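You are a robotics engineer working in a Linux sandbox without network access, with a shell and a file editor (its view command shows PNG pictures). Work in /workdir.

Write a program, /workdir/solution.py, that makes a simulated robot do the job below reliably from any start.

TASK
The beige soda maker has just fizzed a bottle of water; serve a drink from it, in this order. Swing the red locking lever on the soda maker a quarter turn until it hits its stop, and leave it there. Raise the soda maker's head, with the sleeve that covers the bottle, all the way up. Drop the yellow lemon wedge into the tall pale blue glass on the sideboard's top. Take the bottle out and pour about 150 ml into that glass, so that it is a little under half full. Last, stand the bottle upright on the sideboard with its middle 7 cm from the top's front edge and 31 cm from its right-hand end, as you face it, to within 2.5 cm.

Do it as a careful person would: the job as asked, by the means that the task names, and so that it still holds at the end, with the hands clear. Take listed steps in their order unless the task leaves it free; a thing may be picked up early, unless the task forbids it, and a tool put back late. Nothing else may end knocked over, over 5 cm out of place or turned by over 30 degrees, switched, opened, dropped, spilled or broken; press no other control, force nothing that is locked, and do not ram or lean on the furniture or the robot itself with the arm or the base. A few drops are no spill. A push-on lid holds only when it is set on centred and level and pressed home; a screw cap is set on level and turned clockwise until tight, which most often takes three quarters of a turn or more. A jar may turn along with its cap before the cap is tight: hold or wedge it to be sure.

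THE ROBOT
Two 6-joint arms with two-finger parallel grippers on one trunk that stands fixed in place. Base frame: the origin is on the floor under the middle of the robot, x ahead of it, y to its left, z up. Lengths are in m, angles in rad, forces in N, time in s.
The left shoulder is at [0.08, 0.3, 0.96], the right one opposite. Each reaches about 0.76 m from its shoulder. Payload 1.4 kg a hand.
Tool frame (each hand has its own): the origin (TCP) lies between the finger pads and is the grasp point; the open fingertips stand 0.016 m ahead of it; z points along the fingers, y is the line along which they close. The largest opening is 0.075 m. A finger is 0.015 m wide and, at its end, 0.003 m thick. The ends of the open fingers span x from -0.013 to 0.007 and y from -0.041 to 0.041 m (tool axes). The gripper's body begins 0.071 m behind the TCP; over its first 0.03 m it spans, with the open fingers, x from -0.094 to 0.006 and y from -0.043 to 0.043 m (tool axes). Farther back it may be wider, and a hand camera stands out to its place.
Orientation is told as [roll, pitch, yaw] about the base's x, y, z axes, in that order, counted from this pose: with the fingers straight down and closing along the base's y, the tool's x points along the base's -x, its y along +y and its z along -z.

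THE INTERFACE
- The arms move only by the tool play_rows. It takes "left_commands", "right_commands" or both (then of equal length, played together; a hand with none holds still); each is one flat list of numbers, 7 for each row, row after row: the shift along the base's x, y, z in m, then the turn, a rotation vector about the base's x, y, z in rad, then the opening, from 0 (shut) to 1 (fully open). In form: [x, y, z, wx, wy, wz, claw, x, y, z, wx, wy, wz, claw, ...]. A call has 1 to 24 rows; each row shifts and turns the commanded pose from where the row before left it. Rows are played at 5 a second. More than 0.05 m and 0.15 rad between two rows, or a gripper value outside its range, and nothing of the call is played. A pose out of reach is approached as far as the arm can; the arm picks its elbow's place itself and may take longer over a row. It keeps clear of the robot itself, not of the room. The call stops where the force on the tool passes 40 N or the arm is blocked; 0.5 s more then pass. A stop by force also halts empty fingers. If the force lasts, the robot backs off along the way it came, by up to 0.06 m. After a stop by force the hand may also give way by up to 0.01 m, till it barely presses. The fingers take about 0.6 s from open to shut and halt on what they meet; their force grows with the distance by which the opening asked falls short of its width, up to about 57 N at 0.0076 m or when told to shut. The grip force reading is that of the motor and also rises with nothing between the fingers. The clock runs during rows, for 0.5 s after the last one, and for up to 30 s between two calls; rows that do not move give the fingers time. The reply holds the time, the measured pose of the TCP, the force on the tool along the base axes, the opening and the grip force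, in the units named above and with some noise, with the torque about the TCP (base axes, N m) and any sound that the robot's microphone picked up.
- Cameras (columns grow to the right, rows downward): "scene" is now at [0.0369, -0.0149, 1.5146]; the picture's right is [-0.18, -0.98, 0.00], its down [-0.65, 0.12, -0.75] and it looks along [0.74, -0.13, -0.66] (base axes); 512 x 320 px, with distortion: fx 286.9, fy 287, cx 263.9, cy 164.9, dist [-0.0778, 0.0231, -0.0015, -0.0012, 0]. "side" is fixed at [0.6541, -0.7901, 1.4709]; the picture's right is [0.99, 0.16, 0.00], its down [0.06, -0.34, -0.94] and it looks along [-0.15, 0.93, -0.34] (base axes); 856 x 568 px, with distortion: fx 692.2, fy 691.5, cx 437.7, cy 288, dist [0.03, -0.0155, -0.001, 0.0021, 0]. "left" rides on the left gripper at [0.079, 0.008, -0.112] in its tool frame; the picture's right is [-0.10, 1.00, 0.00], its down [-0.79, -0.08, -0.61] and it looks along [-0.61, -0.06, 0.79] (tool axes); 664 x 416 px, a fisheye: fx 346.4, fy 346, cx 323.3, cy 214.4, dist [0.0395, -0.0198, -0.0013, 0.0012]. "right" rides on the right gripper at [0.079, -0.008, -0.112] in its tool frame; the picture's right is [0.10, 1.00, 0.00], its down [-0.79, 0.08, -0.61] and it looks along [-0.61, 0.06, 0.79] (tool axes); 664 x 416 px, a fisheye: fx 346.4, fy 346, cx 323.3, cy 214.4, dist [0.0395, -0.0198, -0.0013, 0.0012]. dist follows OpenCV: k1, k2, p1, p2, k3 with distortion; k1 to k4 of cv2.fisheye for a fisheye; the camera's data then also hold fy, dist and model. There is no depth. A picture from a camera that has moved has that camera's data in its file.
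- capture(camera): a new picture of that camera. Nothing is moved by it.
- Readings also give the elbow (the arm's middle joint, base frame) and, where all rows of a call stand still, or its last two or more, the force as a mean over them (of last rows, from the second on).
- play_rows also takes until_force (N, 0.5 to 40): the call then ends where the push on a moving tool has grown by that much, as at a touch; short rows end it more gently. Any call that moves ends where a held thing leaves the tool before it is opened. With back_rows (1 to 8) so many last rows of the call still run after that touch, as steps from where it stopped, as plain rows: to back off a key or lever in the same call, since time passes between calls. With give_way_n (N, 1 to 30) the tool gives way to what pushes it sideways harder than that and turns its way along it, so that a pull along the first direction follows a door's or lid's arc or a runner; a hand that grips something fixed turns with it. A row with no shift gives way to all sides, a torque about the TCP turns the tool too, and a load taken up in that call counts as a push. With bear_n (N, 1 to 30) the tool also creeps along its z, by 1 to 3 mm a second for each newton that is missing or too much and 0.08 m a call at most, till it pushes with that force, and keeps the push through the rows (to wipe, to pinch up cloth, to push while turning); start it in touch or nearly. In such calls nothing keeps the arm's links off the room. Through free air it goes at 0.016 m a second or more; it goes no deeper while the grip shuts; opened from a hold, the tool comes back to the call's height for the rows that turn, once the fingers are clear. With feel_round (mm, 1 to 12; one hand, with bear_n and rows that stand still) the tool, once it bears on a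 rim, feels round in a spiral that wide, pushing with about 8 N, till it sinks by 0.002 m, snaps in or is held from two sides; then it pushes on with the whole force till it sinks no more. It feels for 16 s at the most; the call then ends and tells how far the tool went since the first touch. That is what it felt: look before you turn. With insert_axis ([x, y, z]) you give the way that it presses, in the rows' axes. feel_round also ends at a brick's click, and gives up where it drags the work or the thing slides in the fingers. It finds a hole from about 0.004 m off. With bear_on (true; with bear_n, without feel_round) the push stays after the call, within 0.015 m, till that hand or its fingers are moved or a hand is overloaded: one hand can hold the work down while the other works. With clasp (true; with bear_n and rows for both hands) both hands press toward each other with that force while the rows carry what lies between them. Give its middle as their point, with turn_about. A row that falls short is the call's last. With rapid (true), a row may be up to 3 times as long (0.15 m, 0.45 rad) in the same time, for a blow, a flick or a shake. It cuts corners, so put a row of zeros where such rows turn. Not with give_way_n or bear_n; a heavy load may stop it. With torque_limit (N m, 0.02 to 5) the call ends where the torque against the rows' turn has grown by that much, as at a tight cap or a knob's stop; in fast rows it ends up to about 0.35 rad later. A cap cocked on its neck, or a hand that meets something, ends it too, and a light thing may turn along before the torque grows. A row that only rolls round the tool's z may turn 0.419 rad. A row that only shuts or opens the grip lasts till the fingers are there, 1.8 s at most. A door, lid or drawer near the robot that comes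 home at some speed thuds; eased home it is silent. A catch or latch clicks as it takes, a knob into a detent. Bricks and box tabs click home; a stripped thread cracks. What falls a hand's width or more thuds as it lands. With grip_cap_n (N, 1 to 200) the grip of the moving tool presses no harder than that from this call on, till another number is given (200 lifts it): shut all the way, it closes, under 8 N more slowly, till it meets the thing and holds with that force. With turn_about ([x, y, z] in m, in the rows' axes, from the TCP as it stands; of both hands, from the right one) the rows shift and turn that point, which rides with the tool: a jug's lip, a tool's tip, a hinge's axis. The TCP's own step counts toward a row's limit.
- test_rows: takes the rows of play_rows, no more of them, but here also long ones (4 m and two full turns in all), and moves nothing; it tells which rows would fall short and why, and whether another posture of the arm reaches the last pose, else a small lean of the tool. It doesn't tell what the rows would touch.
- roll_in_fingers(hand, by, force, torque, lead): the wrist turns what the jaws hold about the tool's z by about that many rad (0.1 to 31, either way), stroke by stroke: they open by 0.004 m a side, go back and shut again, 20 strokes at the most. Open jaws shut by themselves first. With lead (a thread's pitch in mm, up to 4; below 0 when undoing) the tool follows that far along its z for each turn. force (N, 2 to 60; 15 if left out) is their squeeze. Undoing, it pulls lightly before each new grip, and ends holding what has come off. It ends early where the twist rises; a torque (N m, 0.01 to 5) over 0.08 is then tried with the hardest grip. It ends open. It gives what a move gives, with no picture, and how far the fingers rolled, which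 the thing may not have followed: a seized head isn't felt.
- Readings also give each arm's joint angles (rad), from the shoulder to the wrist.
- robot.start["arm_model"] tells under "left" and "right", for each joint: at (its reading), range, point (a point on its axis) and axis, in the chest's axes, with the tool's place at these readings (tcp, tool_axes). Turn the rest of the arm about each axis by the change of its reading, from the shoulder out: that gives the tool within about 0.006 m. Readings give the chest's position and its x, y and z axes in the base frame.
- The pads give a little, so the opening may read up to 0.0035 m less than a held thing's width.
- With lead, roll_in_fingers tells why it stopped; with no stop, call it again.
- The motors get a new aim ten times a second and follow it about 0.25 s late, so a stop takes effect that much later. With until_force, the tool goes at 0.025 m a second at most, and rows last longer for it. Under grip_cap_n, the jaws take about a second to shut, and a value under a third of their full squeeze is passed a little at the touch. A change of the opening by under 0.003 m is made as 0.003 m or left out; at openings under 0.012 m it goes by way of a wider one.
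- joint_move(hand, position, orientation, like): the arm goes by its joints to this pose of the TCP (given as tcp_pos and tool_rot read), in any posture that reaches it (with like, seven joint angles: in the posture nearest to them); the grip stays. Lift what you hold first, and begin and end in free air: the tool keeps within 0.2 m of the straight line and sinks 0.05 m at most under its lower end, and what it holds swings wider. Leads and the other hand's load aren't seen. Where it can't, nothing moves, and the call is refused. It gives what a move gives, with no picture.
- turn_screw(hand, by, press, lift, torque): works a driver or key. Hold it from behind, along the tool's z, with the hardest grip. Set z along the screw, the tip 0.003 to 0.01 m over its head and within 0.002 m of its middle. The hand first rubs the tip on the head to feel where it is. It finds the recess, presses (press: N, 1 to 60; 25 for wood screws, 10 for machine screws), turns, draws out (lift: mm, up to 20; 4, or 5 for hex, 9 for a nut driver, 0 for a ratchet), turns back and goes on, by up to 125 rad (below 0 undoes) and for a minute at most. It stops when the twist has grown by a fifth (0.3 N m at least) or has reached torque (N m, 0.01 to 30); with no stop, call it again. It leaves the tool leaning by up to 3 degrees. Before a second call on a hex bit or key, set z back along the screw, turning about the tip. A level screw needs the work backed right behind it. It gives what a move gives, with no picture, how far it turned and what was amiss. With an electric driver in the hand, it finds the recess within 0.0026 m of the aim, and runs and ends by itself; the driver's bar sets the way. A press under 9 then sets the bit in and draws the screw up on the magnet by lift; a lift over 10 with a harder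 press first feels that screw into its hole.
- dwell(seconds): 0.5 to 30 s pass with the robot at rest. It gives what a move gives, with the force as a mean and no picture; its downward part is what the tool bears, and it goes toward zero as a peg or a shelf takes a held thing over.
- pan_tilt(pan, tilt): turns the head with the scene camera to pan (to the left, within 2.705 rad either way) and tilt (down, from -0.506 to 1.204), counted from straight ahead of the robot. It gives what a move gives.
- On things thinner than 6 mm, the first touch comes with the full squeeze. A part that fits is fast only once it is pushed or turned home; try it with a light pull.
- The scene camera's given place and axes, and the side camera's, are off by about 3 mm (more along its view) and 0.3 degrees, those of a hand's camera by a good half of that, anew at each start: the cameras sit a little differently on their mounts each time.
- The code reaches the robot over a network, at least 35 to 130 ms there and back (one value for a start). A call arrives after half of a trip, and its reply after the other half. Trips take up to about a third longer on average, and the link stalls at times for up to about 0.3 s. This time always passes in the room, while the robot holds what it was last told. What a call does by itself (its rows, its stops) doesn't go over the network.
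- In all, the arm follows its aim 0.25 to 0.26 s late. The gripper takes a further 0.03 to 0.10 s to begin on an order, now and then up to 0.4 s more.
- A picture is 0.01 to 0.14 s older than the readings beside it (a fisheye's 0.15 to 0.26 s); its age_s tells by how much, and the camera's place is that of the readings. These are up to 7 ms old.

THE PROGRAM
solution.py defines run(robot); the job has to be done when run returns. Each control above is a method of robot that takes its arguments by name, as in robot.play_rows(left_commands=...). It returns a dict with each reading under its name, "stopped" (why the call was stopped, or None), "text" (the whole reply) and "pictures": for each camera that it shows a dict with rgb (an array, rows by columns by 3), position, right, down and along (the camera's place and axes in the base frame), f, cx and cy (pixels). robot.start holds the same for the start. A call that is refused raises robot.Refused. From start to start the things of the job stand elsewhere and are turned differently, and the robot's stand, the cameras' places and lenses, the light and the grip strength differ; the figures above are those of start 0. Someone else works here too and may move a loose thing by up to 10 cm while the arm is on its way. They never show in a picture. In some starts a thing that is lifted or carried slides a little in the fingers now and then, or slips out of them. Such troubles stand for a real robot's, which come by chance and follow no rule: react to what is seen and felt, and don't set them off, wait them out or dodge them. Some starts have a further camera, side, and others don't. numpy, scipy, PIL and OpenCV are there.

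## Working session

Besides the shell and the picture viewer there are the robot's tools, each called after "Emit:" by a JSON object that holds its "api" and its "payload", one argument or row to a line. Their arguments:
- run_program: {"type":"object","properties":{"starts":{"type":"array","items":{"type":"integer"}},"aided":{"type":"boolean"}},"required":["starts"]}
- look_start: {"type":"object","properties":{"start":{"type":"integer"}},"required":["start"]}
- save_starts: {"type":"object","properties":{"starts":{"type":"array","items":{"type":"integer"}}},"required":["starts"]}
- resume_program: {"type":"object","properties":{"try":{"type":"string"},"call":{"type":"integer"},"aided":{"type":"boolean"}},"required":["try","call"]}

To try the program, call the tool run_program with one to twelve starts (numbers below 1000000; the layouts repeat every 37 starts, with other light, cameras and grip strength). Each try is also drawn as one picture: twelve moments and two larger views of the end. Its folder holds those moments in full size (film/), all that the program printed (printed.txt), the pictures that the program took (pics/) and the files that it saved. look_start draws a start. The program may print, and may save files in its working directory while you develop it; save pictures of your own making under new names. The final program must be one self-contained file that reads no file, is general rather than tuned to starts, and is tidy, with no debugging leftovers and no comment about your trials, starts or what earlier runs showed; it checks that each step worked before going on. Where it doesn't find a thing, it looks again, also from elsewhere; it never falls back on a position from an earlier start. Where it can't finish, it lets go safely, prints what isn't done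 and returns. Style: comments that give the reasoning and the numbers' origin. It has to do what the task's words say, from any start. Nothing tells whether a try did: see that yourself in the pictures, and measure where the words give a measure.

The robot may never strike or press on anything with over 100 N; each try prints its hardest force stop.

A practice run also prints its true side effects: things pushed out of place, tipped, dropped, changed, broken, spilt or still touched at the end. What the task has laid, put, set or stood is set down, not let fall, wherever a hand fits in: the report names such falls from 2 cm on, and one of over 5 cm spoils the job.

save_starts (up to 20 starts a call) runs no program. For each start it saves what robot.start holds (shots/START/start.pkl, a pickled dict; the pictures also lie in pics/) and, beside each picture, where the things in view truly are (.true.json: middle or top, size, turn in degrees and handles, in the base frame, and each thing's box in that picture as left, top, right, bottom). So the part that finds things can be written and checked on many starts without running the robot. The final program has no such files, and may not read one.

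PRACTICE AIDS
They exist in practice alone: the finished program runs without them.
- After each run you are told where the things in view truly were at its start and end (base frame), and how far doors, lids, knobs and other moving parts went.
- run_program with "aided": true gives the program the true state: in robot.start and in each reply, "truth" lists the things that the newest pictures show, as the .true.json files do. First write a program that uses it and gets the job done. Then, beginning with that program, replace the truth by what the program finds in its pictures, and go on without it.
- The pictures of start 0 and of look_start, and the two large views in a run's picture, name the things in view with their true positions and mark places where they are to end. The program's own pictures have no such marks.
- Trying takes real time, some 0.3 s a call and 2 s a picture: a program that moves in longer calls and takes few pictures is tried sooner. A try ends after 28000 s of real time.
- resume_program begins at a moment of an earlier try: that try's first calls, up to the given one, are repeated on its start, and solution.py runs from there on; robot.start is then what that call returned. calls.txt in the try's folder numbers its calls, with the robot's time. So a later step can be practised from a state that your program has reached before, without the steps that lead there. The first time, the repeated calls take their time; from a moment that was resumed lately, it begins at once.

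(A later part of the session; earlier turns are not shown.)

```bash
cd /workdir; cat src/50_workplace.py src/60_maker.py
```

```text
# ---------------------------------------------------------------- the workplace

# How far a hand's camera may be off (m, rad): in a new posture, and a short move after a fix.
FAR_OFF, NEARLY_RIGHT = (0.012, 0.05), (0.005, 0.02)


def backed(pose, by):
    return pose[0] - by * pose[1][:, 2], pose[1]


class Workplace:
    """What is known of the things, and the two arms that work on them."""

    def __init__(self, robot):
        self.robot, self.readings = robot, dict(robot.start)
        self.arms = [Arm(robot, self.readings, side) for side in SIDE]
        self.parked, self.tried, self.head_error = set(), [], np.zeros(6)
        self.maker = self.top = self.glass = None
        self.bottle = None   # its foot, while it stands
        self.fill = None     # the ml in the bottle
        self.poured = 0.0    # the ml in the glass

    # ------------------------------------------------------------ looking from the head

    def picture(self, camera="scene"):
        view = View(self.robot.capture(camera=camera)["pictures"][camera])
        if camera == "scene":
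            view.correct(self.head_error[:3], turn(self.head_error[3:]))
        for arm in self.arms:
            arm.hide_in(view)
        return view

    def look_for(self, name, finder):
        """What the finder makes of a picture; if need be with the arms away, the head turned, or from the side."""
        found = finder(self.picture())
        if found is None:
            self.park(*self.arms)
            found = finder(self.picture())
        pan, tilt = self.readings["head pan, tilt"]
        turns = 0
        for left, down in ((0.35, 0), (-0.35, 0), (0, 0.25), (0.8, 0), (-0.8, 0)):
            if found is None:
                self.robot.pan_tilt(pan=pan + left, tilt=min(tilt + down, 1.2))
                found, turns = finder(self.picture()), turns + 1
        if turns and self.maker:
            self.robot.pan_tilt(pan=pan, tilt=tilt)
        if found is None and "side" in self.robot.start["pictures"]:
            found = finder(self.picture("side"))
        if found is None:
            raise Trouble(f"{name} isn't to be seen")
        return found

    def survey(self):
        self.maker, self.head_error = self.look_for("the soda maker", find_maker)
        self.bottle = self.maker.place(BASE_TOP * UP)
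        self.top = self.look_for("the sideboard's corner", lambda view: find_top(view, self.maker))
        self.fill = self.look_for("the water in the bottle", lambda view: bottle_holds(view, self.bottle))
        self.locate_glass()

    def is_free(self, spots):
        """Which spots lie on the top, in front of or beside the maker, where a loose thing may be."""
        (a, b, _), (depth, along_top, _) = self.maker.local(spots).T, self.top.local(spots).T
        return (depth > 0) & (depth < TOP_DEPTH) & (along_top > 0) & (b < 0.5) & ((np.abs(b) > 0.07) | (a < -0.07))

    def locate_glass(self):
        steps = np.arange(0.03, 1.0, 0.008)
        spots = self.top.place([[a, b, 0] for a in steps[steps < TOP_DEPTH] for b in steps])
        a, b, _ = self.maker.local(spots).T
        spots = spots[self.is_free(spots) & ((b < 0) | (a < -0.09))]  # the water filter on the left is blue, too
        self.glass = None
        self.glass = self.look_for("the glass", lambda view: find_glass(view, spots))

    def locate_maker(self):
        """Pushes shuffle the maker by some millimetres, and the bottle in it."""
        inside = self.bottle is not None and self.bottle[2] > TOP + 0.005

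        def finder(view):
            steps = np.array(list(itertools.product((0, -0.015, 0.015), (0,), (0, -0.1, 0.1))))
            fit = seek(view, lambda x: self.maker.changed(x=x[0], y=x[1], yaw=x[2]).solids(inside),
                       np.r_[self.maker.origin[:2], self.maker.yaw] + steps, np.array([0.02, 0.02, 0.15]), 40)
            return fit.x if fit.score > GOOD_FIT and len(fit.hits) > 100 else None

        x, y, yaw = self.look_for("the soda maker", finder)
        self.maker = self.maker.changed(x=x, y=y, yaw=yaw)
        if inside:
            self.bottle = self.maker.place(BASE_TOP * UP)

    # ------------------------------------------------------------ moving

    def blocks(self, *without):
        """What the arms keep clear of. Until the glass is found, it may stand anywhere ahead."""
        maker, top, parts = self.maker, self.top, {}
        if maker:
            base, *body = maker.body_blocks()
            parts.update(base=[base], body=body, head=maker.head_blocks(), lever=maker.lever_blocks())
            # Other appliances stand to the maker's left, as far forward as it does.
            parts["others"] = [block(maker.place([0.22, 1.165, 0]), maker.yaw, 0.25, 1.0, 0, 1.3)]
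        if top:
            parts["top"] = [block(top.place([0.5, 1.0, 0]), top.yaw, 0.5, 1.0, 0, TOP)]
            parts["wall"] = [block(top.place([TOP_DEPTH + 0.5, 0, 0]), top.yaw, 0.5, 3.0, 0, 3.0)]
            far_left = top.local(maker.origin)[1] + 1.4
            parts["others"].append(block(top.place([0.6, far_left, 0]), top.yaw, 0.5, 1.0, 0, 1.3))
        if self.bottle is not None:
            parts["bottle"] = bottle_blocks(self.bottle)
        parts["glass"] = [block([2.3, 0], 0, 2.0, 3.0, 0, RIM - 0.03) if self.glass is None
                          else post(self.glass, GLASS_R + 0.004, TOP, RIM)]
        return [row for name, rows in parts.items() if name not in without for row in rows]

    def choose(self, plans, room, **options):
        """The best plan, or None. One that is much like a plan that was tried in vain costs more."""
        for old, plan in itertools.product(self.tried, plans):
            if plan.arm is old.arm:
                plan.cost += 0.3 * np.exp(-np.linalg.norm(plan.poses[0][1] - old.poses[0][1]) / 0.3)
        return best_plan(plans, room, **options)

    def travel(self, arm, pose, gap=None):
        """Take one hand to a pose in free air. The other waits aside, so that the two never meet."""
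        self.park(*(other for other in self.arms if other is not arm))
        self.go(arm, pose, gap)

    def go(self, arm, pose, gap=None):
        self.parked.discard(arm)
        way = find_way(arm, arm.meant(), pose, max(arm.gap(), gap or 0), self.blocks())
        if way is None:
            raise Trouble(f"the {arm.side} hand has no clear way")
        if gap is not None:
            arm.opening = gap / FULL_GAP
        if arm.push.any():
            arm.carry(thinned(arm.meant(), way))
        else:
            arm.follow(way, 0.2, rest=1)

    def park(self, *arms):
        """Draw these arms in above the things, and swing them out of the head's view."""
        for arm in arms:
            if arm not in self.parked:
                p, R = arm.meant()
                if p[2] < RIM + 0.02 and not arm.push.any():
                    arm.follow([(p + (RIM + 0.03 - p[2]) * UP, R)], 0.2)
                ahead = bearing(arm.side, self.maker.origin) if self.maker else 0.0
                swing = np.clip(ahead + SIDE[arm.side] * deg(70), deg(-80), deg(80))
                height, pitch = (1.27, GRIP_PITCH) if arm.push.any() else (1.12, -0.3)
                self.go(arm, (mount(arm.side) * [1, 1, 0] + 0.36 * heading(swing) + height * UP, aim(swing, pitch)))
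                self.parked.add(arm)

    # ------------------------------------------------------------ looking from the hands

    def fix(self, arm, off=NEARLY_RIGHT, solids=None):
        """Correct the arm by a picture of the maker, or of other solids. Returns the picture, or None."""
        view = arm.look()
        inside = self.bottle is not None and self.bottle[2] > TOP + 0.005
        fit = camera_error(view, solids or self.maker.solids(inside), *off)
        if fit.score < GOOD_FIT or len(fit.hits) < 60:
            return None
        arm.learn(view, fit.x)
        return view

    def fix_by_glass(self, arm):
        """Correct the arm by the glass. A correction that is too large for the arm means that the glass was moved."""
        error, before = arm.error, arm.pose()[0]
        if not self.fix(arm, FAR_OFF, moved(GLASS, self.glass)) or np.linalg.norm(arm.pose()[0] - before) > 0.035:
            arm.error = error
            raise Trouble("the glass isn't where it was seen")

    def measure(self, arm, name, off=NEARLY_RIGHT):
        """Correct the arm, and read the maker's lever or lift. Returns the reading's uncertainty."""
        view = arm.look()
        fit = fit_moving(view, self.maker, name, *off)
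        if fit.score < GOOD_FIT or fit.part(MOVING[name][0][0]) < 0.35:
            raise Trouble(f"the maker's {name} can't be made out")
        arm.learn(view, fit.x)
        setattr(self.maker, name, float(np.clip(fit.x[6], 0, MOVING[name][1][-1])))
        return fit.error[6]

    def stand_off(self, plan):
        """Take the hand to where it points at the plan's first pose, and an error of 0.04 m does no harm."""
        poses = [backed(plan.poses[0], by) for by in (0.06, 0.08, 0.1, 0.12, 0.15)]
        gaps = np.minimum(plan.gaps(self.blocks(), poses), 0.04)
        self.tried.append(plan)
        self.travel(plan.arm, poses[gaps.argmax()], plan.gap)

    def close_in(self, plan):
        """Go on to the plan's first pose. The arm is corrected far off, and again 0.03 m short of it."""
        arm = plan.arm
        for off, by in ((FAR_OFF, 0.03), (NEARLY_RIGHT, 0.0)):
            if not self.fix(arm, off) and off is FAR_OFF:
                raise Trouble(f"the {arm.side} hand can't make out the maker")
            arm.follow([backed(plan.poses[0], by)], 0.07 if by else 0.04)
            arm.trim(0.003 if by else 0.0012)

    def back_off(self):
        """After trouble, take each hand that is at work out the way it came."""
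        for arm in self.arms:
            if arm not in self.parked and not arm.push.any():
                arm.start_afresh()
                pose = arm.pose()
                if clearance(arm.side, [pose], arm.balls(arm.gap()), self.blocks())[0] < 0.03:
                    arm.follow([backed(pose, 0.08)], 0.06)

    def persist(self, attempt, times):
        """Make attempts until one has seen that its step is done."""
        self.tried, reason = [], "it didn't hold"
        for _ in range(times):
            try:
                if attempt(self):
                    return
            except Trouble as trouble:
                reason = str(trouble)
                self.back_off()
        raise Trouble(reason)


# ---------------------------------------------------------------- the lever
# A fingertip pushes the flag round. It takes about 0.05 N m.

QUARTER, LEVER_TORQUE = np.pi / 2, 0.05


def lever_stroke(arm, maker, R, gap, finger, radius, end, cost):
    """The tip pushes the flag's long end away (radius above 0), or sweeps its short end aside (below 0)."""
    tip = np.vstack([finger_points(gap, sign, [0.016]) for sign in ((1, -1) if gap == 0 else (finger,))]) @ R.T
    angles, poses, ways = np.linspace(min(maker.lever, end - 0.2), end, 6), [], []
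    for angle in angles:
        outward = heading(maker.yaw + angle - np.pi / 2)
        way = np.sign(radius) * heading(maker.yaw + angle)
        # The tip's foremost corner touches. The flag's face is 0.004 m from its middle.
        corner = np.average(tip, 0, np.exp(tip @ way / 0.001)) * [1, 1, 0] + tip.mean(0) * UP
        poses.append((maker.place(PIVOT) + 0.003 * UP + radius * outward - 0.004 * way - corner, R))
        ways.append(way)
    before, after = (poses[0][0] - 0.007 * ways[0], R), (poses[-1][0] - 0.009 * ways[-1], R)
    return Plan(arm, gap, [before, *poses, after], cost, angles=angles, ways=ways, tip=tip.mean(0) @ R,
                force=LEVER_TORQUE / abs(radius))


def plan_lever(work):
    maker, plans = work.maker, []
    # Where the hand doesn't fit all the way round the long end, the short end has to finish the turn.
    strokes = [(0.021, QUARTER, 0.0), (0.021, deg(62), 0.5) if maker.lever < deg(42) else (-0.012, QUARTER, 0.1)]
    for arm, off, pitch, roll in itertools.product(work.arms, deg(np.arange(-40, 41, 10)), deg([-10, 0, 12, 25]),
                                                   deg([-90, -45, 0, 45, 90])):
        R = aim(bearing(arm.side, maker.place(PIVOT)) + off, pitch, roll)
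        if arm.spare([(maker.place(PIVOT) - 0.05 * R[:, 2], R)])[0] > 0:
            plans += [lever_stroke(arm, maker, R, gap, finger, radius, end, cost + 0.1 * abs(off) + 0.2 * abs(pitch) + gap)
                      for gap, finger in ((0, 1), (FULL_GAP, 1), (FULL_GAP, -1)) for radius, end, cost in strokes]
    blocks = work.blocks("lever")

    def room(plan):
        first, *stroke, last = plan.poses
        ways_in = [[backed(pose, by) for by in (0, 0.015, 0.03, 0.06)] for pose in (first, last)]
        least = plan.gaps(blocks, stroke).min()
        if least > 0:
            balls = plan.arm.balls(plan.gap)
            for angle, poses, own in [(plan.angles[0], ways_in[0], balls), (plan.angles[-1], ways_in[1], balls),
                                      *((angle, [pose], balls[balls[:, 2] < 0]) for angle, pose in zip(plan.angles, stroke))]:
                least = min(least, gaps_to(maker.changed(lever=angle).lever_blocks(), poses, own).min() + 0.004)
            least = min(least, plan.gaps(blocks, ways_in[0] + ways_in[1]).min())
        return least

    return work.choose(plans, room)


def swing_lever(work):
    plan = plan_lever(work)
    if not plan:
        raise Trouble("no hand gets at the lever")
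    work.stand_off(plan)
    work.close_in(plan)
    arm, (_, *stroke, after) = plan.arm, plan.poses
    arm.push_at, rows = plan.tip, []
    for pose, way in zip(stroke, plan.ways):
        rows += arm.rows_through([pose], 0.04, plan.force * way)
    if plan.angles[-1] == QUARTER:  # a little farther and harder, to be sure of the stop
        rows += arm.rows_through([(pose[0] + 0.002 * way, pose[1])], 0.04, 1.6 * plan.force * way) + [STILL] * 2
    rows += arm.rows_through([pose], 0.04, 0 * UP) + arm.rows_through([after], 0.04) + [STILL]
    work.maker.lever = plan.angles[-1]
    arm.play(rows)
    arm.follow([backed(after, 0.07)], 0.08, rest=1)
    doubt = work.measure(arm, "lever")
    if plan.angles[-1] < QUARTER or work.maker.lever < QUARTER - deg(3) - min(2 * doubt, deg(10)):
        return False
    work.maker.lever = QUARTER
    return True


# ---------------------------------------------------------------- the head
# It sticks at the bottom harder than the soft wrist can lift, and a harder pull would tip the maker.
# So the fingers first squeeze it up against the open latch. From there a finger under its tab lifts it.

def plan_squeeze(work):
    """The upper finger has to lie over the latch, the lower under the head, and neither near the fizz button."""
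    maker, plans = work.maker, []
    latch = maker.place([[a, PIVOT[1], LATCH_TOP] for a in (0.013, 0.02, 0.027)])
    underside = maker.place([[a, -0.031, HEAD_UNDERSIDE] for a in np.arange(-0.02, 0.04, 0.005)])
    tips = maker.place([[a, b, (LATCH_TOP + HEAD_UNDERSIDE) / 2] for a in np.arange(0.01, 0.055, 0.003)
                        for b in np.arange(-0.044, -0.015, 0.002)])
    button = post(maker.place([0.005, 0, 0]), 0.022, 1.15, 1.2)  # with the way that it rises
    near = [button, maker.lever_blocks()[0], post(maker.origin, 0.0233, 1.08, 1.13), *maker.body_blocks()[1:]]
    fingers = np.vstack([finger_points(gap, sign, [0.016, 0.002, -0.012, -0.03], 3)
                         for gap in (FULL_GAP, 0.056) for sign in (1, -1)])
    for yaw, roll in itertools.product(deg(np.arange(-10, 91, 10)), deg([70, 80, 90, 100, 110, -80, -90, -100])):
        R = aim(maker.yaw + yaw, 0, roll)
        P = tips - 0.016 * R[:, 2]
        hold = np.min([inside_finger((spots - P[:, None]) @ R).max(1) for spots in (latch, underside)], 0)
        margin = np.minimum(hold, distance_to(near, P[:, None] + fingers @ R.T).min(1) - 0.001)
        if margin.max() > 0:
            cost = np.exp(-margin.max() / 0.004) + 0.4 * abs(abs(roll) - QUARTER)
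            plans += [Plan(arm, FULL_GAP, [(P[margin.argmax()], R)], cost, margin=margin.max()) for arm in work.arms]
    blocks = work.blocks()
    return work.choose(plans, lambda plan: plan.gaps(
        blocks, [backed(plan.poses[0], by) for by in (0, 0.015, 0.03, 0.06)]).min(), wanted=0.003)


def squeeze_head(work):
    plan = plan_squeeze(work)
    if not plan:
        raise Trouble("no hand gets at the maker's head")
    work.stand_off(plan)
    work.close_in(plan)
    arm, (p, R) = plan.arm, plan.poses[0]
    # The jaws stop at 0.058 m while it sticks, and at the head's own 0.042 m once it has come loose.
    for force in (28, 40, 55):
        arm.set_gap(0, grip_cap_n=force)
        arm.play([STILL] * 4)
        if arm.gap() < 0.052:
            break
    work.maker.lift = float(np.clip(0.056 - arm.gap(), 0, 0.015))
    p = p + work.maker.lift / 2 * UP
    arm.follow([(p, R)], 0.05)
    arm.set_gap(FULL_GAP, grip_cap_n=200)
    arm.follow([backed((p, R), 0.07)], 0.07, rest=1)
    work.measure(arm, "lift")


def plan_lift(work):
    """With the hand on its side, the lower fingertip goes under the tab."""
    maker, plans = work.maker, []
    for arm, yaw, pitch, roll in itertools.product(work.arms, deg(np.arange(-40, 41, 10)), deg([0, 10]), deg([90, -90])):
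        R = aim(maker.yaw + yaw, pitch, roll)
        tip = np.array([-0.003, -np.sign(R[2, 1]) * FULL_GAP / 2, 0.016])
        poses = [(maker.place([-0.056 - 0.006 * abs(np.sin(yaw)), 0, TAB_UNDERSIDE + lift]) - R @ tip, R)
                 for lift in (maker.lift - 0.008, maker.lift, HEAD_TRAVEL)]
        plans.append(Plan(arm, FULL_GAP, poses, 0.4 * yaw ** 2 + 0.3 * pitch, tip=tip))
    low, high = work.blocks(), work.blocks("head")
    return work.choose(plans, lambda plan: min(
        plan.gaps(low, [backed(plan.poses[0], by) for by in (0, 0.03, 0.06)]).min(),
        plan.gaps(high, between(*plan.poses[1:], 0.035)).min()), wanted=0.003, least_spare=0.012)


def lift_head(work):
    plan = plan_lift(work)
    if not plan:
        raise Trouble("no hand gets under the maker's tab")
    force = 13.5 + 1.2 * sum(hasattr(old, "tip") for old in work.tried)  # it slides from about 13 N on
    work.stand_off(plan)
    work.close_in(plan)
    arm, (_, under, (top, R)) = plan.arm, plan.poses
    arm.push_at, arm.heard = plan.tip - [0, 0, 0.008], ""
    # The push bends the arm by some 0.14 m. It is built up and taken off within one call, since the
    # robot would take the arm for blocked. Once moving, the head runs some 0.02 m ahead of the hand.
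    end = max(top[2] - 0.02, under[0][2] + 0.005) * UP + top * [1, 1, 0]
    rows = arm.rows_through([under], 0.2, force * UP) + arm.rows_through([(end, R)], 0.06) + [STILL] * 2
    arm.play(rows + arm.rows_through([(end - 0.01 * UP, R)], 0.2, 0 * UP) + [STILL])
    p = arm.meant()[0] - max(arm.miss()[0][2], 0) * UP
    work.maker.lift = HEAD_TRAVEL if "click" in arm.heard else work.maker.lift + max(p[2] - under[0][2], 0)
    arm.follow([(p, R), backed((p, R), 0.09)], 0.08, rest=1)
    work.measure(arm, "lift", FAR_OFF)


def raise_head(work):
    if work.tried and work.maker.lift > 0.008:
        work.locate_maker()
    if work.maker.lift < 0.008:
        squeeze_head(work)
    if work.maker.lift < 0.008:
        return False
    lift_head(work)
    if work.maker.lift < HEAD_TRAVEL - 0.005:
        return False
    work.maker.lift = HEAD_TRAVEL
    return True
```

```bash
cd /workdir; cat src/70_lemon.py src/80_bottle.py src/90_run.py
```

```text
# ---------------------------------------------------------------- the lemon wedge

WEDGE_LENGTH, WEDGE_WIDTH = 0.044, 0.014
PINCH = np.array([0.0, 0.0, 0.011])  # where the wedge's middle is held, in the tool frame
GENTLE = 5                           # N: soft food keeps a dent from 7 N on


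def wedge_balls(way):
    """The held wedge, lying along that direction of the tool frame."""
    return np.array([[*(PINCH + t * way), WEDGE_WIDTH / 2 + 0.001] for t in (-0.016, 0, 0.016)])


def pinching(spot, R, width):
    """The pose at which fingers that are this far apart touch the top on either side of the spot."""
    lowest = min((finger_points(width, sign) @ R[2]).min() for sign in (1, -1))
    return (spot - R @ PINCH) * [1, 1, 0] + (TOP - lowest) * UP, R


def pick_plans(arm, lemon):
    """The fingers close level, across the wedge or, less surely, on its ends."""
    plans, lengthwise = [], heading(lemon.yaw)
    for off, pitch, roll in itertools.product(deg(np.arange(-50, 51, 10)), deg([-85, -70, -55, -42, -30]),
                                              deg(np.arange(-90, 91, 15))):
        R = aim(bearing(arm.side, lemon.origin) + off, pitch, roll)
        slope, askew = np.arcsin(abs(R[2, 1])), np.arcsin(min(abs(level(R[:, 1]) @ lengthwise), 1))
        if slope < deg(25) and not deg(25) < askew < deg(80):
            by_ends = askew > 1
            width = WEDGE_LENGTH if by_ends else WEDGE_WIDTH
            cost = 2 * slope ** 2 + 0.1 * abs(off) + 0.15 * abs(pitch + deg(55)) + 0.05 * abs(roll)
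            cost += 0.6 + 8 * (askew - np.pi / 2) ** 2 if by_ends else 2 * askew ** 2
            p, _ = pinching(lemon.origin, R, width)
            plans.append(Plan(arm, min(width + 0.04, FULL_GAP), [(p, R), (p + 0.035 * UP, R)], cost, width=width,
                              way=np.array([0, 1.0, 0]) if by_ends else unit(lengthwise @ R * [1, 0, 1])))
    return plans


def room_to_pick(work, plan):
    (p, R), hover = plan.poses
    balls = plan.arm.balls(plan.gap)
    over_top = gaps_to(work.blocks("bottle", "base", "glass"), [(p, R)], balls[balls[:, 2] < -0.03])[0]
    return min(over_top - 0.004, plan.gaps(work.blocks("top"), [(p, R), hover, backed(hover, 0.06)]).min() - 0.004)


def plan_drop(work, arm, wedge):
    """The wedge hangs over the glass's middle, as upright as may be, with it and the fingers just above the rim."""
    plans = []
    for off, pitch in itertools.product(deg(np.arange(-30, 31, 10)), deg(np.arange(-70, 11, 10))):
        R = aim(bearing(arm.side, work.glass) + off, pitch)
        lowest = min((wedge[:, :3] @ R[2] - wedge[:, 3]).min(), (finger_points(0.04, 1) @ R[2]).min())
        p = work.glass - R @ PINCH * [1, 1, 0] + (RIM + 0.01 - lowest) * UP
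        lying = np.linalg.norm((R @ (wedge[-1, :3] - wedge[0, :3]))[:2])
        plans.append(Plan(arm, 0.04, [(p, R)], 0.2 * abs(off) + 6 * lying + 0.2 * abs(pitch + deg(20))))
    blocks = work.blocks()
    return work.choose(plans, lambda plan: plan.gaps(blocks, [plan.poses[0], backed(plan.poses[0], 0.05)]).min())


def plan_pick(work, lemon):
    """A hand that also reaches the glass comes first, since another has to pass the wedge on."""
    plans = []
    for arm in work.arms:
        drop = plan_drop(work, arm, wedge_balls(np.array([0.7, 0, 0.7])))
        for plan in pick_plans(arm, lemon):
            plan.cost += drop.cost if drop else 2.5
            plans.append(plan)
    return work.choose(plans, lambda plan: room_to_pick(work, plan), wanted=0.01)


def lemon_on_top(work, view):
    def may_lie_at(spot):
        # Seen through the glass, a wedge in it seems to lie behind it.
        return work.is_free(spot[None])[0] and not view.cover(work.glass + GLASS["clear glass"], 2)[
            tuple(np.clip(view.pixel(spot), 0, [view.width - 1, view.height - 1]).astype(int)[::-1])]

    return find_lemon(view, may_lie_at)


def touch_down(arm, pose):
    """Lower the fingertips until the top holds them back, which shows as a lag behind their goal."""
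    for depth in (0.008, 0.015, 0.022):
        arm.follow([(pose[0] - depth * UP, pose[1])], 0.05, rest=1)
        lag = -arm.miss()[0][2]
        if lag > 0.004:
            return pose[0] - (depth - lag) * UP, pose[1]
    raise Trouble("the fingers don't meet the top")


def pick_lemon(work, lemon, plan):
    arm, (_, R) = plan.arm, plan.poses[0]
    # Pointing down, the camera sees too little of the maker. So it looks at that first.
    start = backed((plan.poses[0][0] + 0.06 * UP, R), 0.05)
    views = [Plan(arm, plan.gap, [(start[0] + up * UP - back * level(work.maker.origin - start[0]), aim(yaw, deg(-30)))],
                  abs(wrap(yaw - azimuth(work.maker.place([0.05, 0, 0]) - start[0]))) ** 2 + 2 * (up + back))
             for yaw in bearing(arm.side, start[0]) + deg(np.arange(-50, 51, 10))
             for up in (0.04, 0.08, 0.13) for back in (0.03, 0.07, 0.12)]
    blocks = work.blocks()
    first = best_plan(views, lambda view: view.gaps(blocks).min() - 0.03, 0.01)
    work.tried.append(plan)
    if first:
        work.travel(arm, first.poses[0], plan.gap)
        work.fix(arm, FAR_OFF)
    work.travel(arm, start, plan.gap)
    spot = lemon.origin
    for pose, leeway in ((None, 0.03), (lambda: pinching(spot, R, plan.width)[0] + 0.03 * UP, 0.015)):
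        if pose:
            arm.follow([(pose(), R)], 0.08)
            arm.trim(0.002)
        view = arm.look()
        seen = find_lemon(view, lambda there: np.linalg.norm((there - spot)[:2]) < 0.15)
        # The camera looks at a slant, so it tells the wedge's bearing far better than its distance.
        ahead = level(spot - view.eye)
        trust = np.clip((view.eye[2] - LEMON_Z) / np.linalg.norm(spot + LEMON_Z * UP - view.eye), 0, 1)
        shift = seen and (seen.origin - spot) - (1 - trust) * ((seen.origin - spot) @ ahead) * ahead
        if not seen or np.linalg.norm(shift) > leeway:
            raise Trouble("the lemon wedge isn't where it was seen")
        spot = spot + shift
    p, _ = touch_down(arm, pinching(spot, R, plan.width))
    sink = (plan.gap - plan.width) / 2 * abs(R[2, 1])  # on a slope, the lower finger rises as it closes
    arm.follow([(p - (0.002 + sink) * UP, R)], 0.05)
    arm.set_gap(0, grip_cap_n=GENTLE)
    arm.play([STILL] * 2)
    arm.load = wedge_balls(plan.way)
    arm.follow([(p + 0.07 * UP, R)], 0.08, rest=1)
    if abs(arm.gap() - plan.width) > 0.009 or arm.gap() < 0.007:
        raise Trouble("the fingers missed the lemon wedge")


def let_go_of_lemon(arm, gap):
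    arm.load = arm.load[:0]
    arm.set_gap(gap, grip_cap_n=200)


def pass_lemon_on(work, plan):
    """Lay the wedge down where the other hand gets it, pointing the way that hand comes."""
    arm, other = plan.arm, next(arm for arm in work.arms if arm is not plan.arm)
    plans = []
    for a, b, turned in itertools.product((0.04, 0.08, 0.12), np.arange(0.1, 0.7, 0.04), deg(np.arange(-90, 91, 15))):
        spot, R = work.top.place([a, b, 0]), about(2, turned) @ plan.poses[0][1]
        yaw = azimuth(R @ plan.way)
        taking = aim(bearing(other.side, spot), deg(-50))
        spare = other.spare([pinching(spot, taking, WEDGE_WIDTH)])[0]
        cost = np.exp(-max(spare, 0) / 0.03) + np.sin(yaw - bearing(other.side, spot)) ** 2 + 0.1 * abs(turned)
        p, _ = pinching(spot, R, plan.width)
        if spare > 0.01 and distance_to(work.blocks("top"), spot + LEMON_Z * UP) > 0.06:
            plans.append(Plan(arm, plan.gap, [(p, R), (p + 0.06 * UP, R)], cost))
    place = best_plan(plans, lambda plan: room_to_pick(work, plan), 0.01)
    if not place:
        raise Trouble("the lemon wedge can't be passed on")
    work.travel(arm, place.poses[1])
    arm.follow([(place.poses[0][0] + 0.025 * UP, place.poses[0][1])], 0.08)
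    arm.trim(0.002)
    p, R = touch_down(arm, place.poses[0])
    arm.follow([(p, R)], 0.05)
    let_go_of_lemon(arm, plan.gap)
    arm.follow([(p + 0.07 * UP, R)], 0.08)


def drop_lemon(work, plan):
    """Correct the hand by the glass from a little short of it, then open the fingers over it."""
    arm, (p, R) = plan.arm, plan.poses[0]
    work.tried.append(plan)
    ahead = level(R[:, 2])
    looks = [Plan(arm, 0.02, [(work.glass - back * ahead + (RIM + up) * UP, aim(azimuth(ahead), deg(pitch)))],
                  abs(up - 0.05) + abs(back - 0.09) + 0.005 * abs(pitch + 35))
             for back in (0.09, 0.12, 0.15) for up in (0.05, 0.07, 0.09) for pitch in (-45, -35, -25)]
    blocks = work.blocks()
    look = best_plan(looks, lambda look: look.gaps(blocks).min() - 0.025, 0.01)
    if not look:
        raise Trouble("the hand can't look at the glass")
    work.travel(arm, look.poses[0])
    work.fix_by_glass(arm)
    arm.follow([(p + 0.015 * UP - 0.04 * ahead, R)], 0.1, rest=1)
    work.fix(arm, solids=moved(GLASS, work.glass))
    arm.follow([(p + 0.01 * UP, R)], 0.05)
    arm.trim(0.003)
    arm.follow([(p, R)], 0.05, rest=1)
    if arm.gap() < 0.007:
        raise Trouble("the lemon wedge slipped out")
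    let_go_of_lemon(arm, arm.gap() + 0.025)
    arm.follow([(p + 0.03 * UP - 0.08 * ahead, R)], 0.1)


def lemon_in_glass(work, view):
    """Whether the glass's foot looks yellower than its upper half, which the same wall tints the same."""
    def tone(low, high):
        pixels = view.pixel(work.glass + np.array([[x, y, z] for x in np.arange(-0.018, 0.02, 0.004)
                                                   for y in np.arange(-0.018, 0.02, 0.004) for z in (low, high)]))
        return np.percentile(view.sample(pixels[None])[0, :, 2], 90)

    return tone(TOP + 0.012, TOP + 0.025) - tone(TOP + 0.07, TOP + 0.09)


def serve_lemon(work):
    arm = next((arm for arm in work.arms if len(arm.load) and arm.gap() > 0.007), None)
    if work.tried:
        work.locate_glass()
    if not arm:
        for hand in work.arms:
            hand.load = hand.load[:0]
        lemon = work.look_for("the lemon wedge", lambda view: lemon_on_top(work, view))
        work.pick = plan_pick(work, lemon)
        if not work.pick:
            raise Trouble("no hand gets at the lemon wedge")
        pick_lemon(work, lemon, work.pick)
        arm = work.pick.arm
    plan = plan_drop(work, arm, arm.load)
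    if not plan:
        pass_lemon_on(work, work.pick)
        return False
    drop_lemon(work, plan)
    work.park(arm)
    return not lemon_on_top(work, work.picture())


# ---------------------------------------------------------------- the bottle
# Its body is wider than the jaws open, so it is held by the neck, with the fingers pointing a little up.

GRIP_PITCH = deg(8)
MOUTH = np.array([-0.009, 0.0, 0.009])    # the middle of its mouth in the tool frame
DOWNWARD = -aim(0, GRIP_PITCH)[2]          # from its mouth to its foot, likewise
HELD_BOTTLE = np.array([[*(MOUTH + (BOTTLE_H - height) * DOWNWARD), radius] for height, radius in (
    (0.03, 0.042), (0.06, 0.042), (0.09, 0.042), (0.12, 0.042), (0.15, 0.041), (0.185, 0.028), (0.215, 0.018))])
WANTED = 150.0                             # ml
GOAL = [0.07, 0.31, TOP]                   # from the top's front edge and from its right-hand end
# While it tilts (degrees), how far its mouth is short of the glass's middle and above the rim.
POUR_PATH = np.array([[0, 0.12, 0.16], [30, 0.06, 0.15], [55, 0.03, 0.11], [72, 0.018, 0.07], [79, 0.014, 0.05],
                      [83, 0.013, 0.045]])
SAG = deg(1.5)                             # by how much the pads let it tilt less than the hand does


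def weight(work):
    return 0.0098 * (work.fill + 60) * UP  # the empty bottle weighs about 60 g


def holding(foot, yaw):
    R = aim(yaw, GRIP_PITCH)
    return foot + BOTTLE_H * UP - R @ MOUTH, R


def pouring(glass, yaw, hand, tilt):
    """The hand rolls to its left (hand 1) or right. It is turned that way, too, so that its camera sees the glass."""
    out = heading(yaw + hand * np.pi / 2)
    short, high = (np.interp(np.degrees(tilt), POUR_PATH[:, 0], POUR_PATH[:, k]) for k in (1, 2))
    R = turn(tilt * np.cross(UP, out)) @ aim(yaw + hand * deg(25), GRIP_PITCH)
    return glass - short * out + (RIM + high) * UP - R @ MOUTH, R


def room_with_bottle(arm, poses, blocks):
    return clearance(arm.side, poses, np.vstack([hand_balls(arm.side, 0.035), HELD_BOTTLE]), blocks).min()


def plan_pour(work, arm):
    plans = [Plan(arm, 0.035, [pouring(work.glass, yaw, hand, tilt) for tilt in deg([0, 15, 30, 45, 60, 75, 92])],
                  0.3 * abs(off), yaw=yaw, hand=hand)
             for off in deg(np.arange(-50, 51, 10)) for yaw in [bearing(arm.side, work.glass) + off] for hand in (1, -1)]
    blocks, glass = work.blocks("bottle", "glass"), [post(work.glass, GLASS_R, TOP, RIM)]
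    return work.choose(plans, lambda plan: min(room_with_bottle(arm, plan.poses, blocks) - 0.01,
                                               room_with_bottle(arm, plan.poses[:4], glass)),
                       wanted=0.012, least_spare=0.015)


def plan_stand(work, arm, foot):
    plans = [Plan(arm, FULL_GAP, [holding(foot + up * UP, yaw) for up in (0, 0.05)], 0.3 * abs(off), yaw=yaw)
             for off in deg(np.arange(-50, 51, 10)) for yaw in [bearing(arm.side, foot) + off]]
    blocks = work.blocks("bottle", "top")
    return work.choose(plans, lambda plan: min(
        room_with_bottle(arm, plan.poses, blocks),
        plan.gaps(blocks, [backed(plan.poses[0], by) for by in (0, 0.05, 0.1)]).min()), wanted=0.01, least_spare=0.012)


def plan_take(work):
    """Under the nozzle it has 0.007 m to rise, so it slides out first. A hand that can also pour comes first."""
    foot, plans = work.bottle, []
    inside = foot[2] > TOP + 0.005
    for arm in work.arms:
        then = plan_pour(work, arm) if work.poured == 0 else plan_stand(work, arm, work.top.place(GOAL))
        for off, out in itertools.product(deg(np.arange(-50, 51, 10)), deg(np.arange(-45, 46, 15)) if inside else [0]):
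            yaw = bearing(arm.side, foot) + off
            back = -heading(work.maker.yaw + out)
            steps = [0.035 * back, 0.12 * back + 0.035 * UP] if inside else [0.01 * UP, 0.05 * UP]
            cost = (then.cost if then else 2.5) + 0.3 * abs(off) + 0.15 * abs(wrap(work.maker.yaw + out - yaw)) * inside
            plans.append(Plan(arm, FULL_GAP, [holding(foot + step, yaw) for step in [0 * UP] + steps], cost, yaw=yaw))
    blocks, above = work.blocks("bottle", "base", "top", "head"), work.maker.head_blocks()

    def room(plan):
        way_in, way_out = [backed(plan.poses[0], by) for by in (0, 0.03, 0.06, 0.1)], along(plan.poses, 0.02)
        return min(plan.gaps(blocks + above, way_in).min(), room_with_bottle(plan.arm, way_out, blocks),
                   gaps_to(above, way_out, hand_balls(plan.arm.side, 0.035)).min())

    return work.choose(plans, room, wanted=0.008, least_spare=0.012)


def take_bottle(work):
    plan = plan_take(work)
    if not plan:
        raise Trouble("no hand gets at the bottle")
    arm, heavy = plan.arm, weight(work)
    work.stand_off(plan)
    work.close_in(plan)
    arm.set_gap(0, grip_cap_n=200)
    if abs(arm.gap() - 2 * NECK_R) > 0.005:
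        arm.set_gap(FULL_GAP)
        raise Trouble("the fingers missed the bottle's neck")
    # The soft arm is told to bear the weight, and somewhat more against its own friction.
    arm.goal, arm.load, arm.push_at, work.bottle = arm.read(), HELD_BOTTLE, MOUTH + 0.15 * DOWNWARD, None
    offset, rows = arm.meant()[0] - plan.poses[0][0], []
    for (p, R), speed, share in zip(plan.poses, (0.03, 0.04, 0.08), (0.89, 1.07, 1.22)):
        rows += arm.rows_through([(p + offset, R)], speed, share * heavy)
    arm.play(rows)


def pour(work, plan):
    arm = plan.arm

    def tilt_to(tilt, push=None):
        arm.carry([pouring(work.glass, plan.yaw, plan.hand, tilt)], push)

    def water():
        """The time, and the ml in the glass if they can be seen. The picture also keeps the mouth over the glass."""
        view, solids = arm.look(), moved(GLASS, work.glass)
        fit = seek(view, lambda x: as_seen(solids, view.eye, x), np.zeros((1, 6)), np.repeat([0.003, 0.012], 3), 16, 2)
        if fit.score > GOOD_FIT - 0.06:
            arm.learn(view, fit.x)
        return arm.readings["time_s"], water_in(view, work.glass) if fit.score > GOOD_FIT - 0.06 else None

    work.tried.append(plan)
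    onset = tilt_that_leaves(work.fill) + SAG
    steps = [tilt for tilt in deg([30, 55]) if tilt < onset - deg(20)]
    work.travel(arm, plan.poses[0])
    try:
        for tilt in steps + [onset - deg(14)]:
            tilt_to(tilt)
        work.fix_by_glass(arm)
        tilt_to(onset - deg(7))
        arm.trim(0.005, 2)
        full, tilt = work.fill + work.poured, onset - deg(2)
        # By the bottle's shape, a degree lets out some 33 ml, over about 2 s. The tilt is known only to a
        # degree or so, so it grows slowly, and what is seen in the glass tells when to stop.
        most = tilt_that_leaves(full - WANTED) + SAG + deg(1.2)
        for _ in range(3):
            seen = []
            for _ in range(25):
                tilt_to(tilt)
                seen.append(water())
                (t0, before), (t1, now) = seen[-2:][0], seen[-1]
                rate = np.clip((now - before) / (t1 - t0), 0, 30) if now and before and t1 > t0 else 15
                if now and now - 5 + 0.7 * rate > WANTED - 5:  # running water stands 2 mm, or 5 ml, too high
                    break
                if not now and tilt >= most and len(seen) > 3 and seen[-4][1] is None and t1 - reached > 4:
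                    break
                if tilt < most:
                    reached = t1
                if not now:
                    tilt = min(tilt + deg(1.5 if tilt < onset else 0.7), most)
                elif now + 2.5 * rate < WANTED + 10:
                    tilt += deg(0.6)
            tilt_to(tilt - deg(8))
            arm.robot.dwell(seconds=0.7)
            work.poured = water()[1] or (now or WANTED)
            if work.poured > WANTED - 15:
                break
            tilt -= deg(0.3)
        work.fill = full - work.poured
    finally:
        if arm.push.any():
            for tilt in steps[::-1] + [0]:
                tilt_to(tilt, 1.25 * weight(work))


def stand_bottle(work, plan):
    arm, (p, R) = plan.arm, plan.poses[0]
    work.travel(arm, plan.poses[1])
    work.fix(arm, FAR_OFF)
    arm.carry([(p + 0.02 * UP, R)])
    arm.trim(0.006, 2)
    work.fix(arm)
    # With the push taken off, the bottle's own weight sets it down.
    down = (p - 0.002 * UP, R)
    arm.play([row for push in (arm.push, 1.5 * UP, -0.5 * UP) for row in arm.rows_through([down], 0.04, push)] + [STILL])
    p, R = arm.pose()
    work.bottle, arm.load = (p + R @ MOUTH) * [1, 1, 0] + TOP * UP, arm.load[:0]
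    arm.set_gap(FULL_GAP)
    arm.follow([(p - 0.1 * level(R[:, 2]) + 0.02 * UP, R)], 0.1, push=0 * UP)


def plan_pass_on(work, arm):
    """A place to stand the bottle for the other hand, apart from where it is to end."""
    other = next(hand for hand in work.arms if hand is not arm)
    spots = [work.top.place([a, b, TOP]) for a in (0.06, 0.09, 0.12) for b in np.arange(0.08, 0.7, 0.03)]
    blocks, plans = work.blocks("top"), []
    for foot in spots:
        if np.linalg.norm(foot - work.top.place(GOAL)) > 0.055 and distance_to(blocks, foot + 0.01 * UP) > 0.06:
            plans += [(plan_stand(work, arm, foot), plan_stand(work, other, foot))]
    plans = [pair for pair in plans if all(pair)]
    return min(plans, key=lambda pair: pair[0].cost + pair[1].cost)[0] if plans else None


def locate_bottle(work):
    was, work.bottle = work.bottle, work.bottle
    work.bottle = work.look_for("the bottle", lambda view: find_again(view, BOTTLE, was, 0.05))


def holder(work):
    return next((arm for arm in work.arms if arm.push.any()), None)


def pour_drink(work):
    if work.tried:
        work.locate_glass()
    if not holder(work):
        take_bottle(work)
    arm = holder(work)
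    plan = plan_pour(work, arm)
    if plan:
        pour(work, plan)
        return work.poured > WANTED - 30
    plan = plan_pass_on(work, arm)
    if not plan:
        raise Trouble("the bottle can't be brought to the glass")
    stand_bottle(work, plan)
    work.park(arm)
    locate_bottle(work)
    return False


def put_bottle_down(work):
    goal = work.top.place(GOAL)
    if not holder(work):
        take_bottle(work)
    arm = holder(work)
    plan = plan_stand(work, arm, goal) or plan_pass_on(work, arm)
    if not plan:
        raise Trouble("the bottle can't be brought to its place")
    stand_bottle(work, plan)
    work.park(arm)
    locate_bottle(work)
    return np.linalg.norm(work.bottle - goal) < 0.016


# ---------------------------------------------------------------- the job

def run(robot):
    work = Workplace(robot)
    steps = [("swing the lever", swing_lever, 5), ("raise the head", raise_head, 5),
             ("drop the lemon wedge into the glass", serve_lemon, 5), ("pour the drink", pour_drink, 4),
             ("stand the bottle in its place", put_bottle_down, 3)]
    try:
        work.survey()
        while steps:
            work.persist(*steps[0][1:])
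            if steps.pop(0)[1] is raise_head:
                work.park(*work.arms)
                work.locate_maker()
                work.locate_glass()
    except Trouble as trouble:
        print(f"Not done: {'; '.join(step[0] for step in steps)}. Reason: {trouble}.")
```

```bash
cd /workdir; cat dev/rec.py dev/truth.py dev/offs.py dev/show.py mont.py /tmp/lay.py; ls dev runs
```

```text
# development only: logs calls and keeps pictures with the truth
import pickle,time,sys,glob,os
import numpy as np
np.set_printoptions(precision=4,suppress=True,linewidth=200)
def key(r): return (round(r.get('time_s',0),1),tuple(r['left_tcp_pos']),tuple(r['right_tcp_pos']))
class Rec:
    def __init__(s,robot):
        s._r=robot;s.t0=time.time();s.start=robot.start;s.Refused=robot.Refused;s.n=0;s.calls=0;s.f=open('log.txt','w');s.last=dict(robot.start);s.tag=''
        s.T={};s.take(robot.start.get('truth',[]));s.raw=open('raw.txt','w');s.snap=None;s.states=open('states.pkl','wb')
    def take(s,L):
        for t in L:
            if t.get('centre',[0,0,0])[2]<1.45: s.T[t['name']]=t
    def say(s,*a): print(f"[{s.calls} {s.last.get('time_s',0):.0f}s w{time.time()-s.t0:.0f}]",*a,file=s.f,flush=True)
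    def restored(s):
        if 'left_tcp_pos' not in s.start: return None
        k=key(s.start);out=None
        for f in sorted(glob.glob('/workdir/runs/*/states.pkl')):
            with open(f,'rb') as h:
                try:
                    while 1:
                        kk,st=pickle.load(h)
                        if -0.1<k[0]-kk[0]<1.5 and np.abs(np.array(kk[1:])-k[1:]).max()<0.0012: out=st
                except Exception: pass
        return out
    def __getattr__(s,name):
        f=getattr(s._r,name)
        def call(**kw):
            r=f(**kw);s.calls+=1;s.last.update(r)
            s.take(r.get('truth',[]))
            if s.snap and 'left_tcp_pos' in r: pickle.dump((key(r),s.snap()),s.states);s.states.flush()
            print(s.calls,name,{k:(len(v)//7 if k.endswith('commands') else v) for k,v in kw.items()},r['text'].replace('\n',' | '),file=s.raw,flush=True)
            extra=[l for l in r['text'].split('\n') if not l.startswith(('left_','right_','chest','head','time_s','left joints','right joints','stops so far','taken'))]
            if extra and name!='test_rows': s.say('   !!',extra)
            if name=='capture':
                c=kw['camera'];s.n+=1
                pickle.dump({'cam':r['pictures'][c],'read':{k:v for k,v in s.last.items() if k not in('pictures','truth')},'T':dict(s.T),'name':c,'tag':s.tag,'call':s.calls},open(f'cap{s.n:02d}_{c}_{s.tag}.pkl','wb'))
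            return r
        return call
import sys;sys.path[:0]=['/workdir','/workdir/dev']
from offs import *
import geo
from mont import mont
np.set_printoptions(precision=3,suppress=True,linewidth=220)
def truth(i):
    s,T=geo.load(i);O,M,yaw=geo.frame(T);m=Maker(O[0],O[1],yaw)
    g=np.array(T['tall glass']['centre'])*[1,1,0] if 'tall glass' in T else None
    l=T.get('lemon wedge');t=T.get('sideboard')
    corner=np.array(t['top'])*[1,1,0]-0.061*heading(yaw)-1.0*heading(yaw+np.pi/2) if t else None
    return s,T,m,g,l,corner
import sys,pickle,glob;sys.path[:0]=['/workdir','/workdir/dev']
from lib import *
np.set_printoptions(precision=1,suppress=True,linewidth=200)
def maker_of(T):
    c=T['soda maker catch'];h=T['soda maker head'];d=np.array(c['pivot'][:2])-h['handles'][0][:2]
    yaw=np.arctan2(d[1],d[0])-np.arctan2(-0.058,0.114)
    if abs(wrap(4*yaw+np.pi)%np.pi)<0.04 or abs(wrap(4*yaw+np.pi)%np.pi)>np.pi-0.04: yaw=deg(45*round(np.degrees(yaw)/45))
    o=np.array(c['pivot'])-about(2,yaw)@PIVOT
    m=Maker(o[0],o[1],yaw);m.lever=deg(c['now']);m.lift=0.135-h['now'];return m
class Fake:
    def __init__(s,c): s.c=c
    def capture(s,camera): return {'pictures':{camera:s.c['cam']}}
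def arm_of(c): return Arm(Fake(c),dict(c['read']),c['name'])
if __name__=='__main__':
  out=[]
  for f in sorted(glob.glob('/workdir/runs/*/cap*_left_*.pkl')+glob.glob('/workdir/runs/*/cap*_right_*.pkl')):
    c=pickle.load(open(f,'rb'))
    if 'soda maker head' not in c['T'] or 'soda maker catch' not in c['T']: continue
    try: a=arm_of(c);m=maker_of(c['T'])
    except Exception as e: continue
    v=a.look();D=m.solids()
    fit=seek(v,lambda x:as_seen(D,v.eye,x),np.zeros(6),np.r_[[0.015]*3,[0.05]*3],70)
    if fit.score<0.56 or len(fit.hits)<200: continue
    a.learn(v,fit.x);q,qt=joints_for(a.side,[a.read(),a.pose()])[0]
    out.append((f.split('/')[-2].split('start')[1],a.side,q,a.read(),a.pose(),np.array(a.value('force')),f))
    print(f.split('/')[-2][:3],out[-1][0],a.side[0],f.split('_')[-1][:-4].ljust(7),round(fit.score,2),'q',np.degrees(q).round(0),'d',np.degrees(qt-q),'sh',a.shift*1000,flush=True)
  pickle.dump(out,open('/tmp/offs.pkl','wb'))
import sys,glob,pickle
sys.path[:0]=['/workdir','/workdir/dev']
from mont import *
from geo import *
def show(files,cols=3,scale=0.8,out='/workdir/v/a.png'):
    ims=[];L=[]
    for f in files:
        c=pickle.load(open(f,'rb'));im=c['cam']['rgb'][:,:,::-1].copy()
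        if c['name'] in('left','right'): im=im[::-1,::-1].copy()
        if im.shape[1]!=664: im=cv2.resize(im,(664,int(664*im.shape[0]/im.shape[1])))
        ims.append(im);L.append(f.split('/')[-1][3:-4])
    mont(ims,cols,out,scale,L)
if __name__=='__main__':
    d=glob.glob(f'/workdir/runs/{sys.argv[1]}*')[0];fs=sorted(glob.glob(d+'/cap*.pkl'))
    if len(sys.argv)>2 and sys.argv[2]!='all': fs=[f for f in fs if int(f.split('/')[-1][3:].split('_')[0]) in eval(sys.argv[2]+',')] 
    show(fs,int(sys.argv[3]) if len(sys.argv)>3 else 3,float(sys.argv[4]) if len(sys.argv)>4 else 0.8)
import sys,cv2,numpy as np
def mont(files,cols,out,scale=1.0,labels=None):
    ims=[cv2.imread(f) if isinstance(f,str) else f for f in files]
    ims=[cv2.resize(i,None,fx=scale,fy=scale,interpolation=cv2.INTER_AREA if scale<1 else cv2.INTER_CUBIC) for i in ims]
    h=max(i.shape[0] for i in ims);w=max(i.shape[1] for i in ims)
    rows=(len(ims)+cols-1)//cols
    M=np.zeros((rows*h,cols*w,3),np.uint8)
    for k,i in enumerate(ims):
        y,x=k//cols*h,k%cols*w
        M[y:y+i.shape[0],x:x+i.shape[1]]=i
        if labels: cv2.putText(M,str(labels[k]),(x+4,y+18),0,0.6,(0,255,0),2)
    cv2.imwrite(out,M)
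import sys;sys.path[:0]=['/workdir','/workdir/dev']
from truth import *
for i in range(37):
    s,T,m,g,l,c=truth(i)
    goal=T.get('goal of soda bottle')
    f=lambda p:'   None    ' if p is None else '%5.2f %5.2f'%tuple(p[:2])
    print('%2d'%i,'yaw %4d'%round(np.degrees(m.yaw)),'maker',f(m.origin),'glass',f(g),'loc',f(None if g is None else m.local(g)),'lemon',f(l and l['centre']),'loc',f(l and m.local(l['centre'])),l and round((l['yaw']-np.degrees(m.yaw)+90)%180-90),'corner',f(None if c is None else m.local(c)),'side' in s['pictures'], [round(np.linalg.norm((m.origin-mount(k))[:2]),2) for k in SIDE],g is not None and [round(np.linalg.norm((g-mount(k))[:2]),2) for k in SIDE])
print(T.keys())
dev:
__pycache__
calib.py
devlib.py
e1.py
e_both.py
exp_common.py
fit.py
fric.py
kin.py
lag.py
lev.py
lev2.py
lev3.py
lev4.py
lev5.py
lever_search.py
lib.py
model.py
offs.py
rec.py
shape.json
shape1.json
show.py
t1.py
t2.py
t_fill.py
t_read.py
t_scene.py
t_wide.py
t_wide2.py
truth.py

runs:
003_start0
004_start0
005_start23
006_start23
007_start23
008_start23
009_start23
010_start23
011_start23
012_start23
013_start23
014_start0
014_start23
015_start23
016_start23
017_start23
018_start23
019_start23
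020_start23
021_start23
022_start23
023_start23
024_start23
025_start23
026_start23
027_start23
028_start23
029_start23
030_start23
031_start23
032_start23
033_start23
034_start23
```

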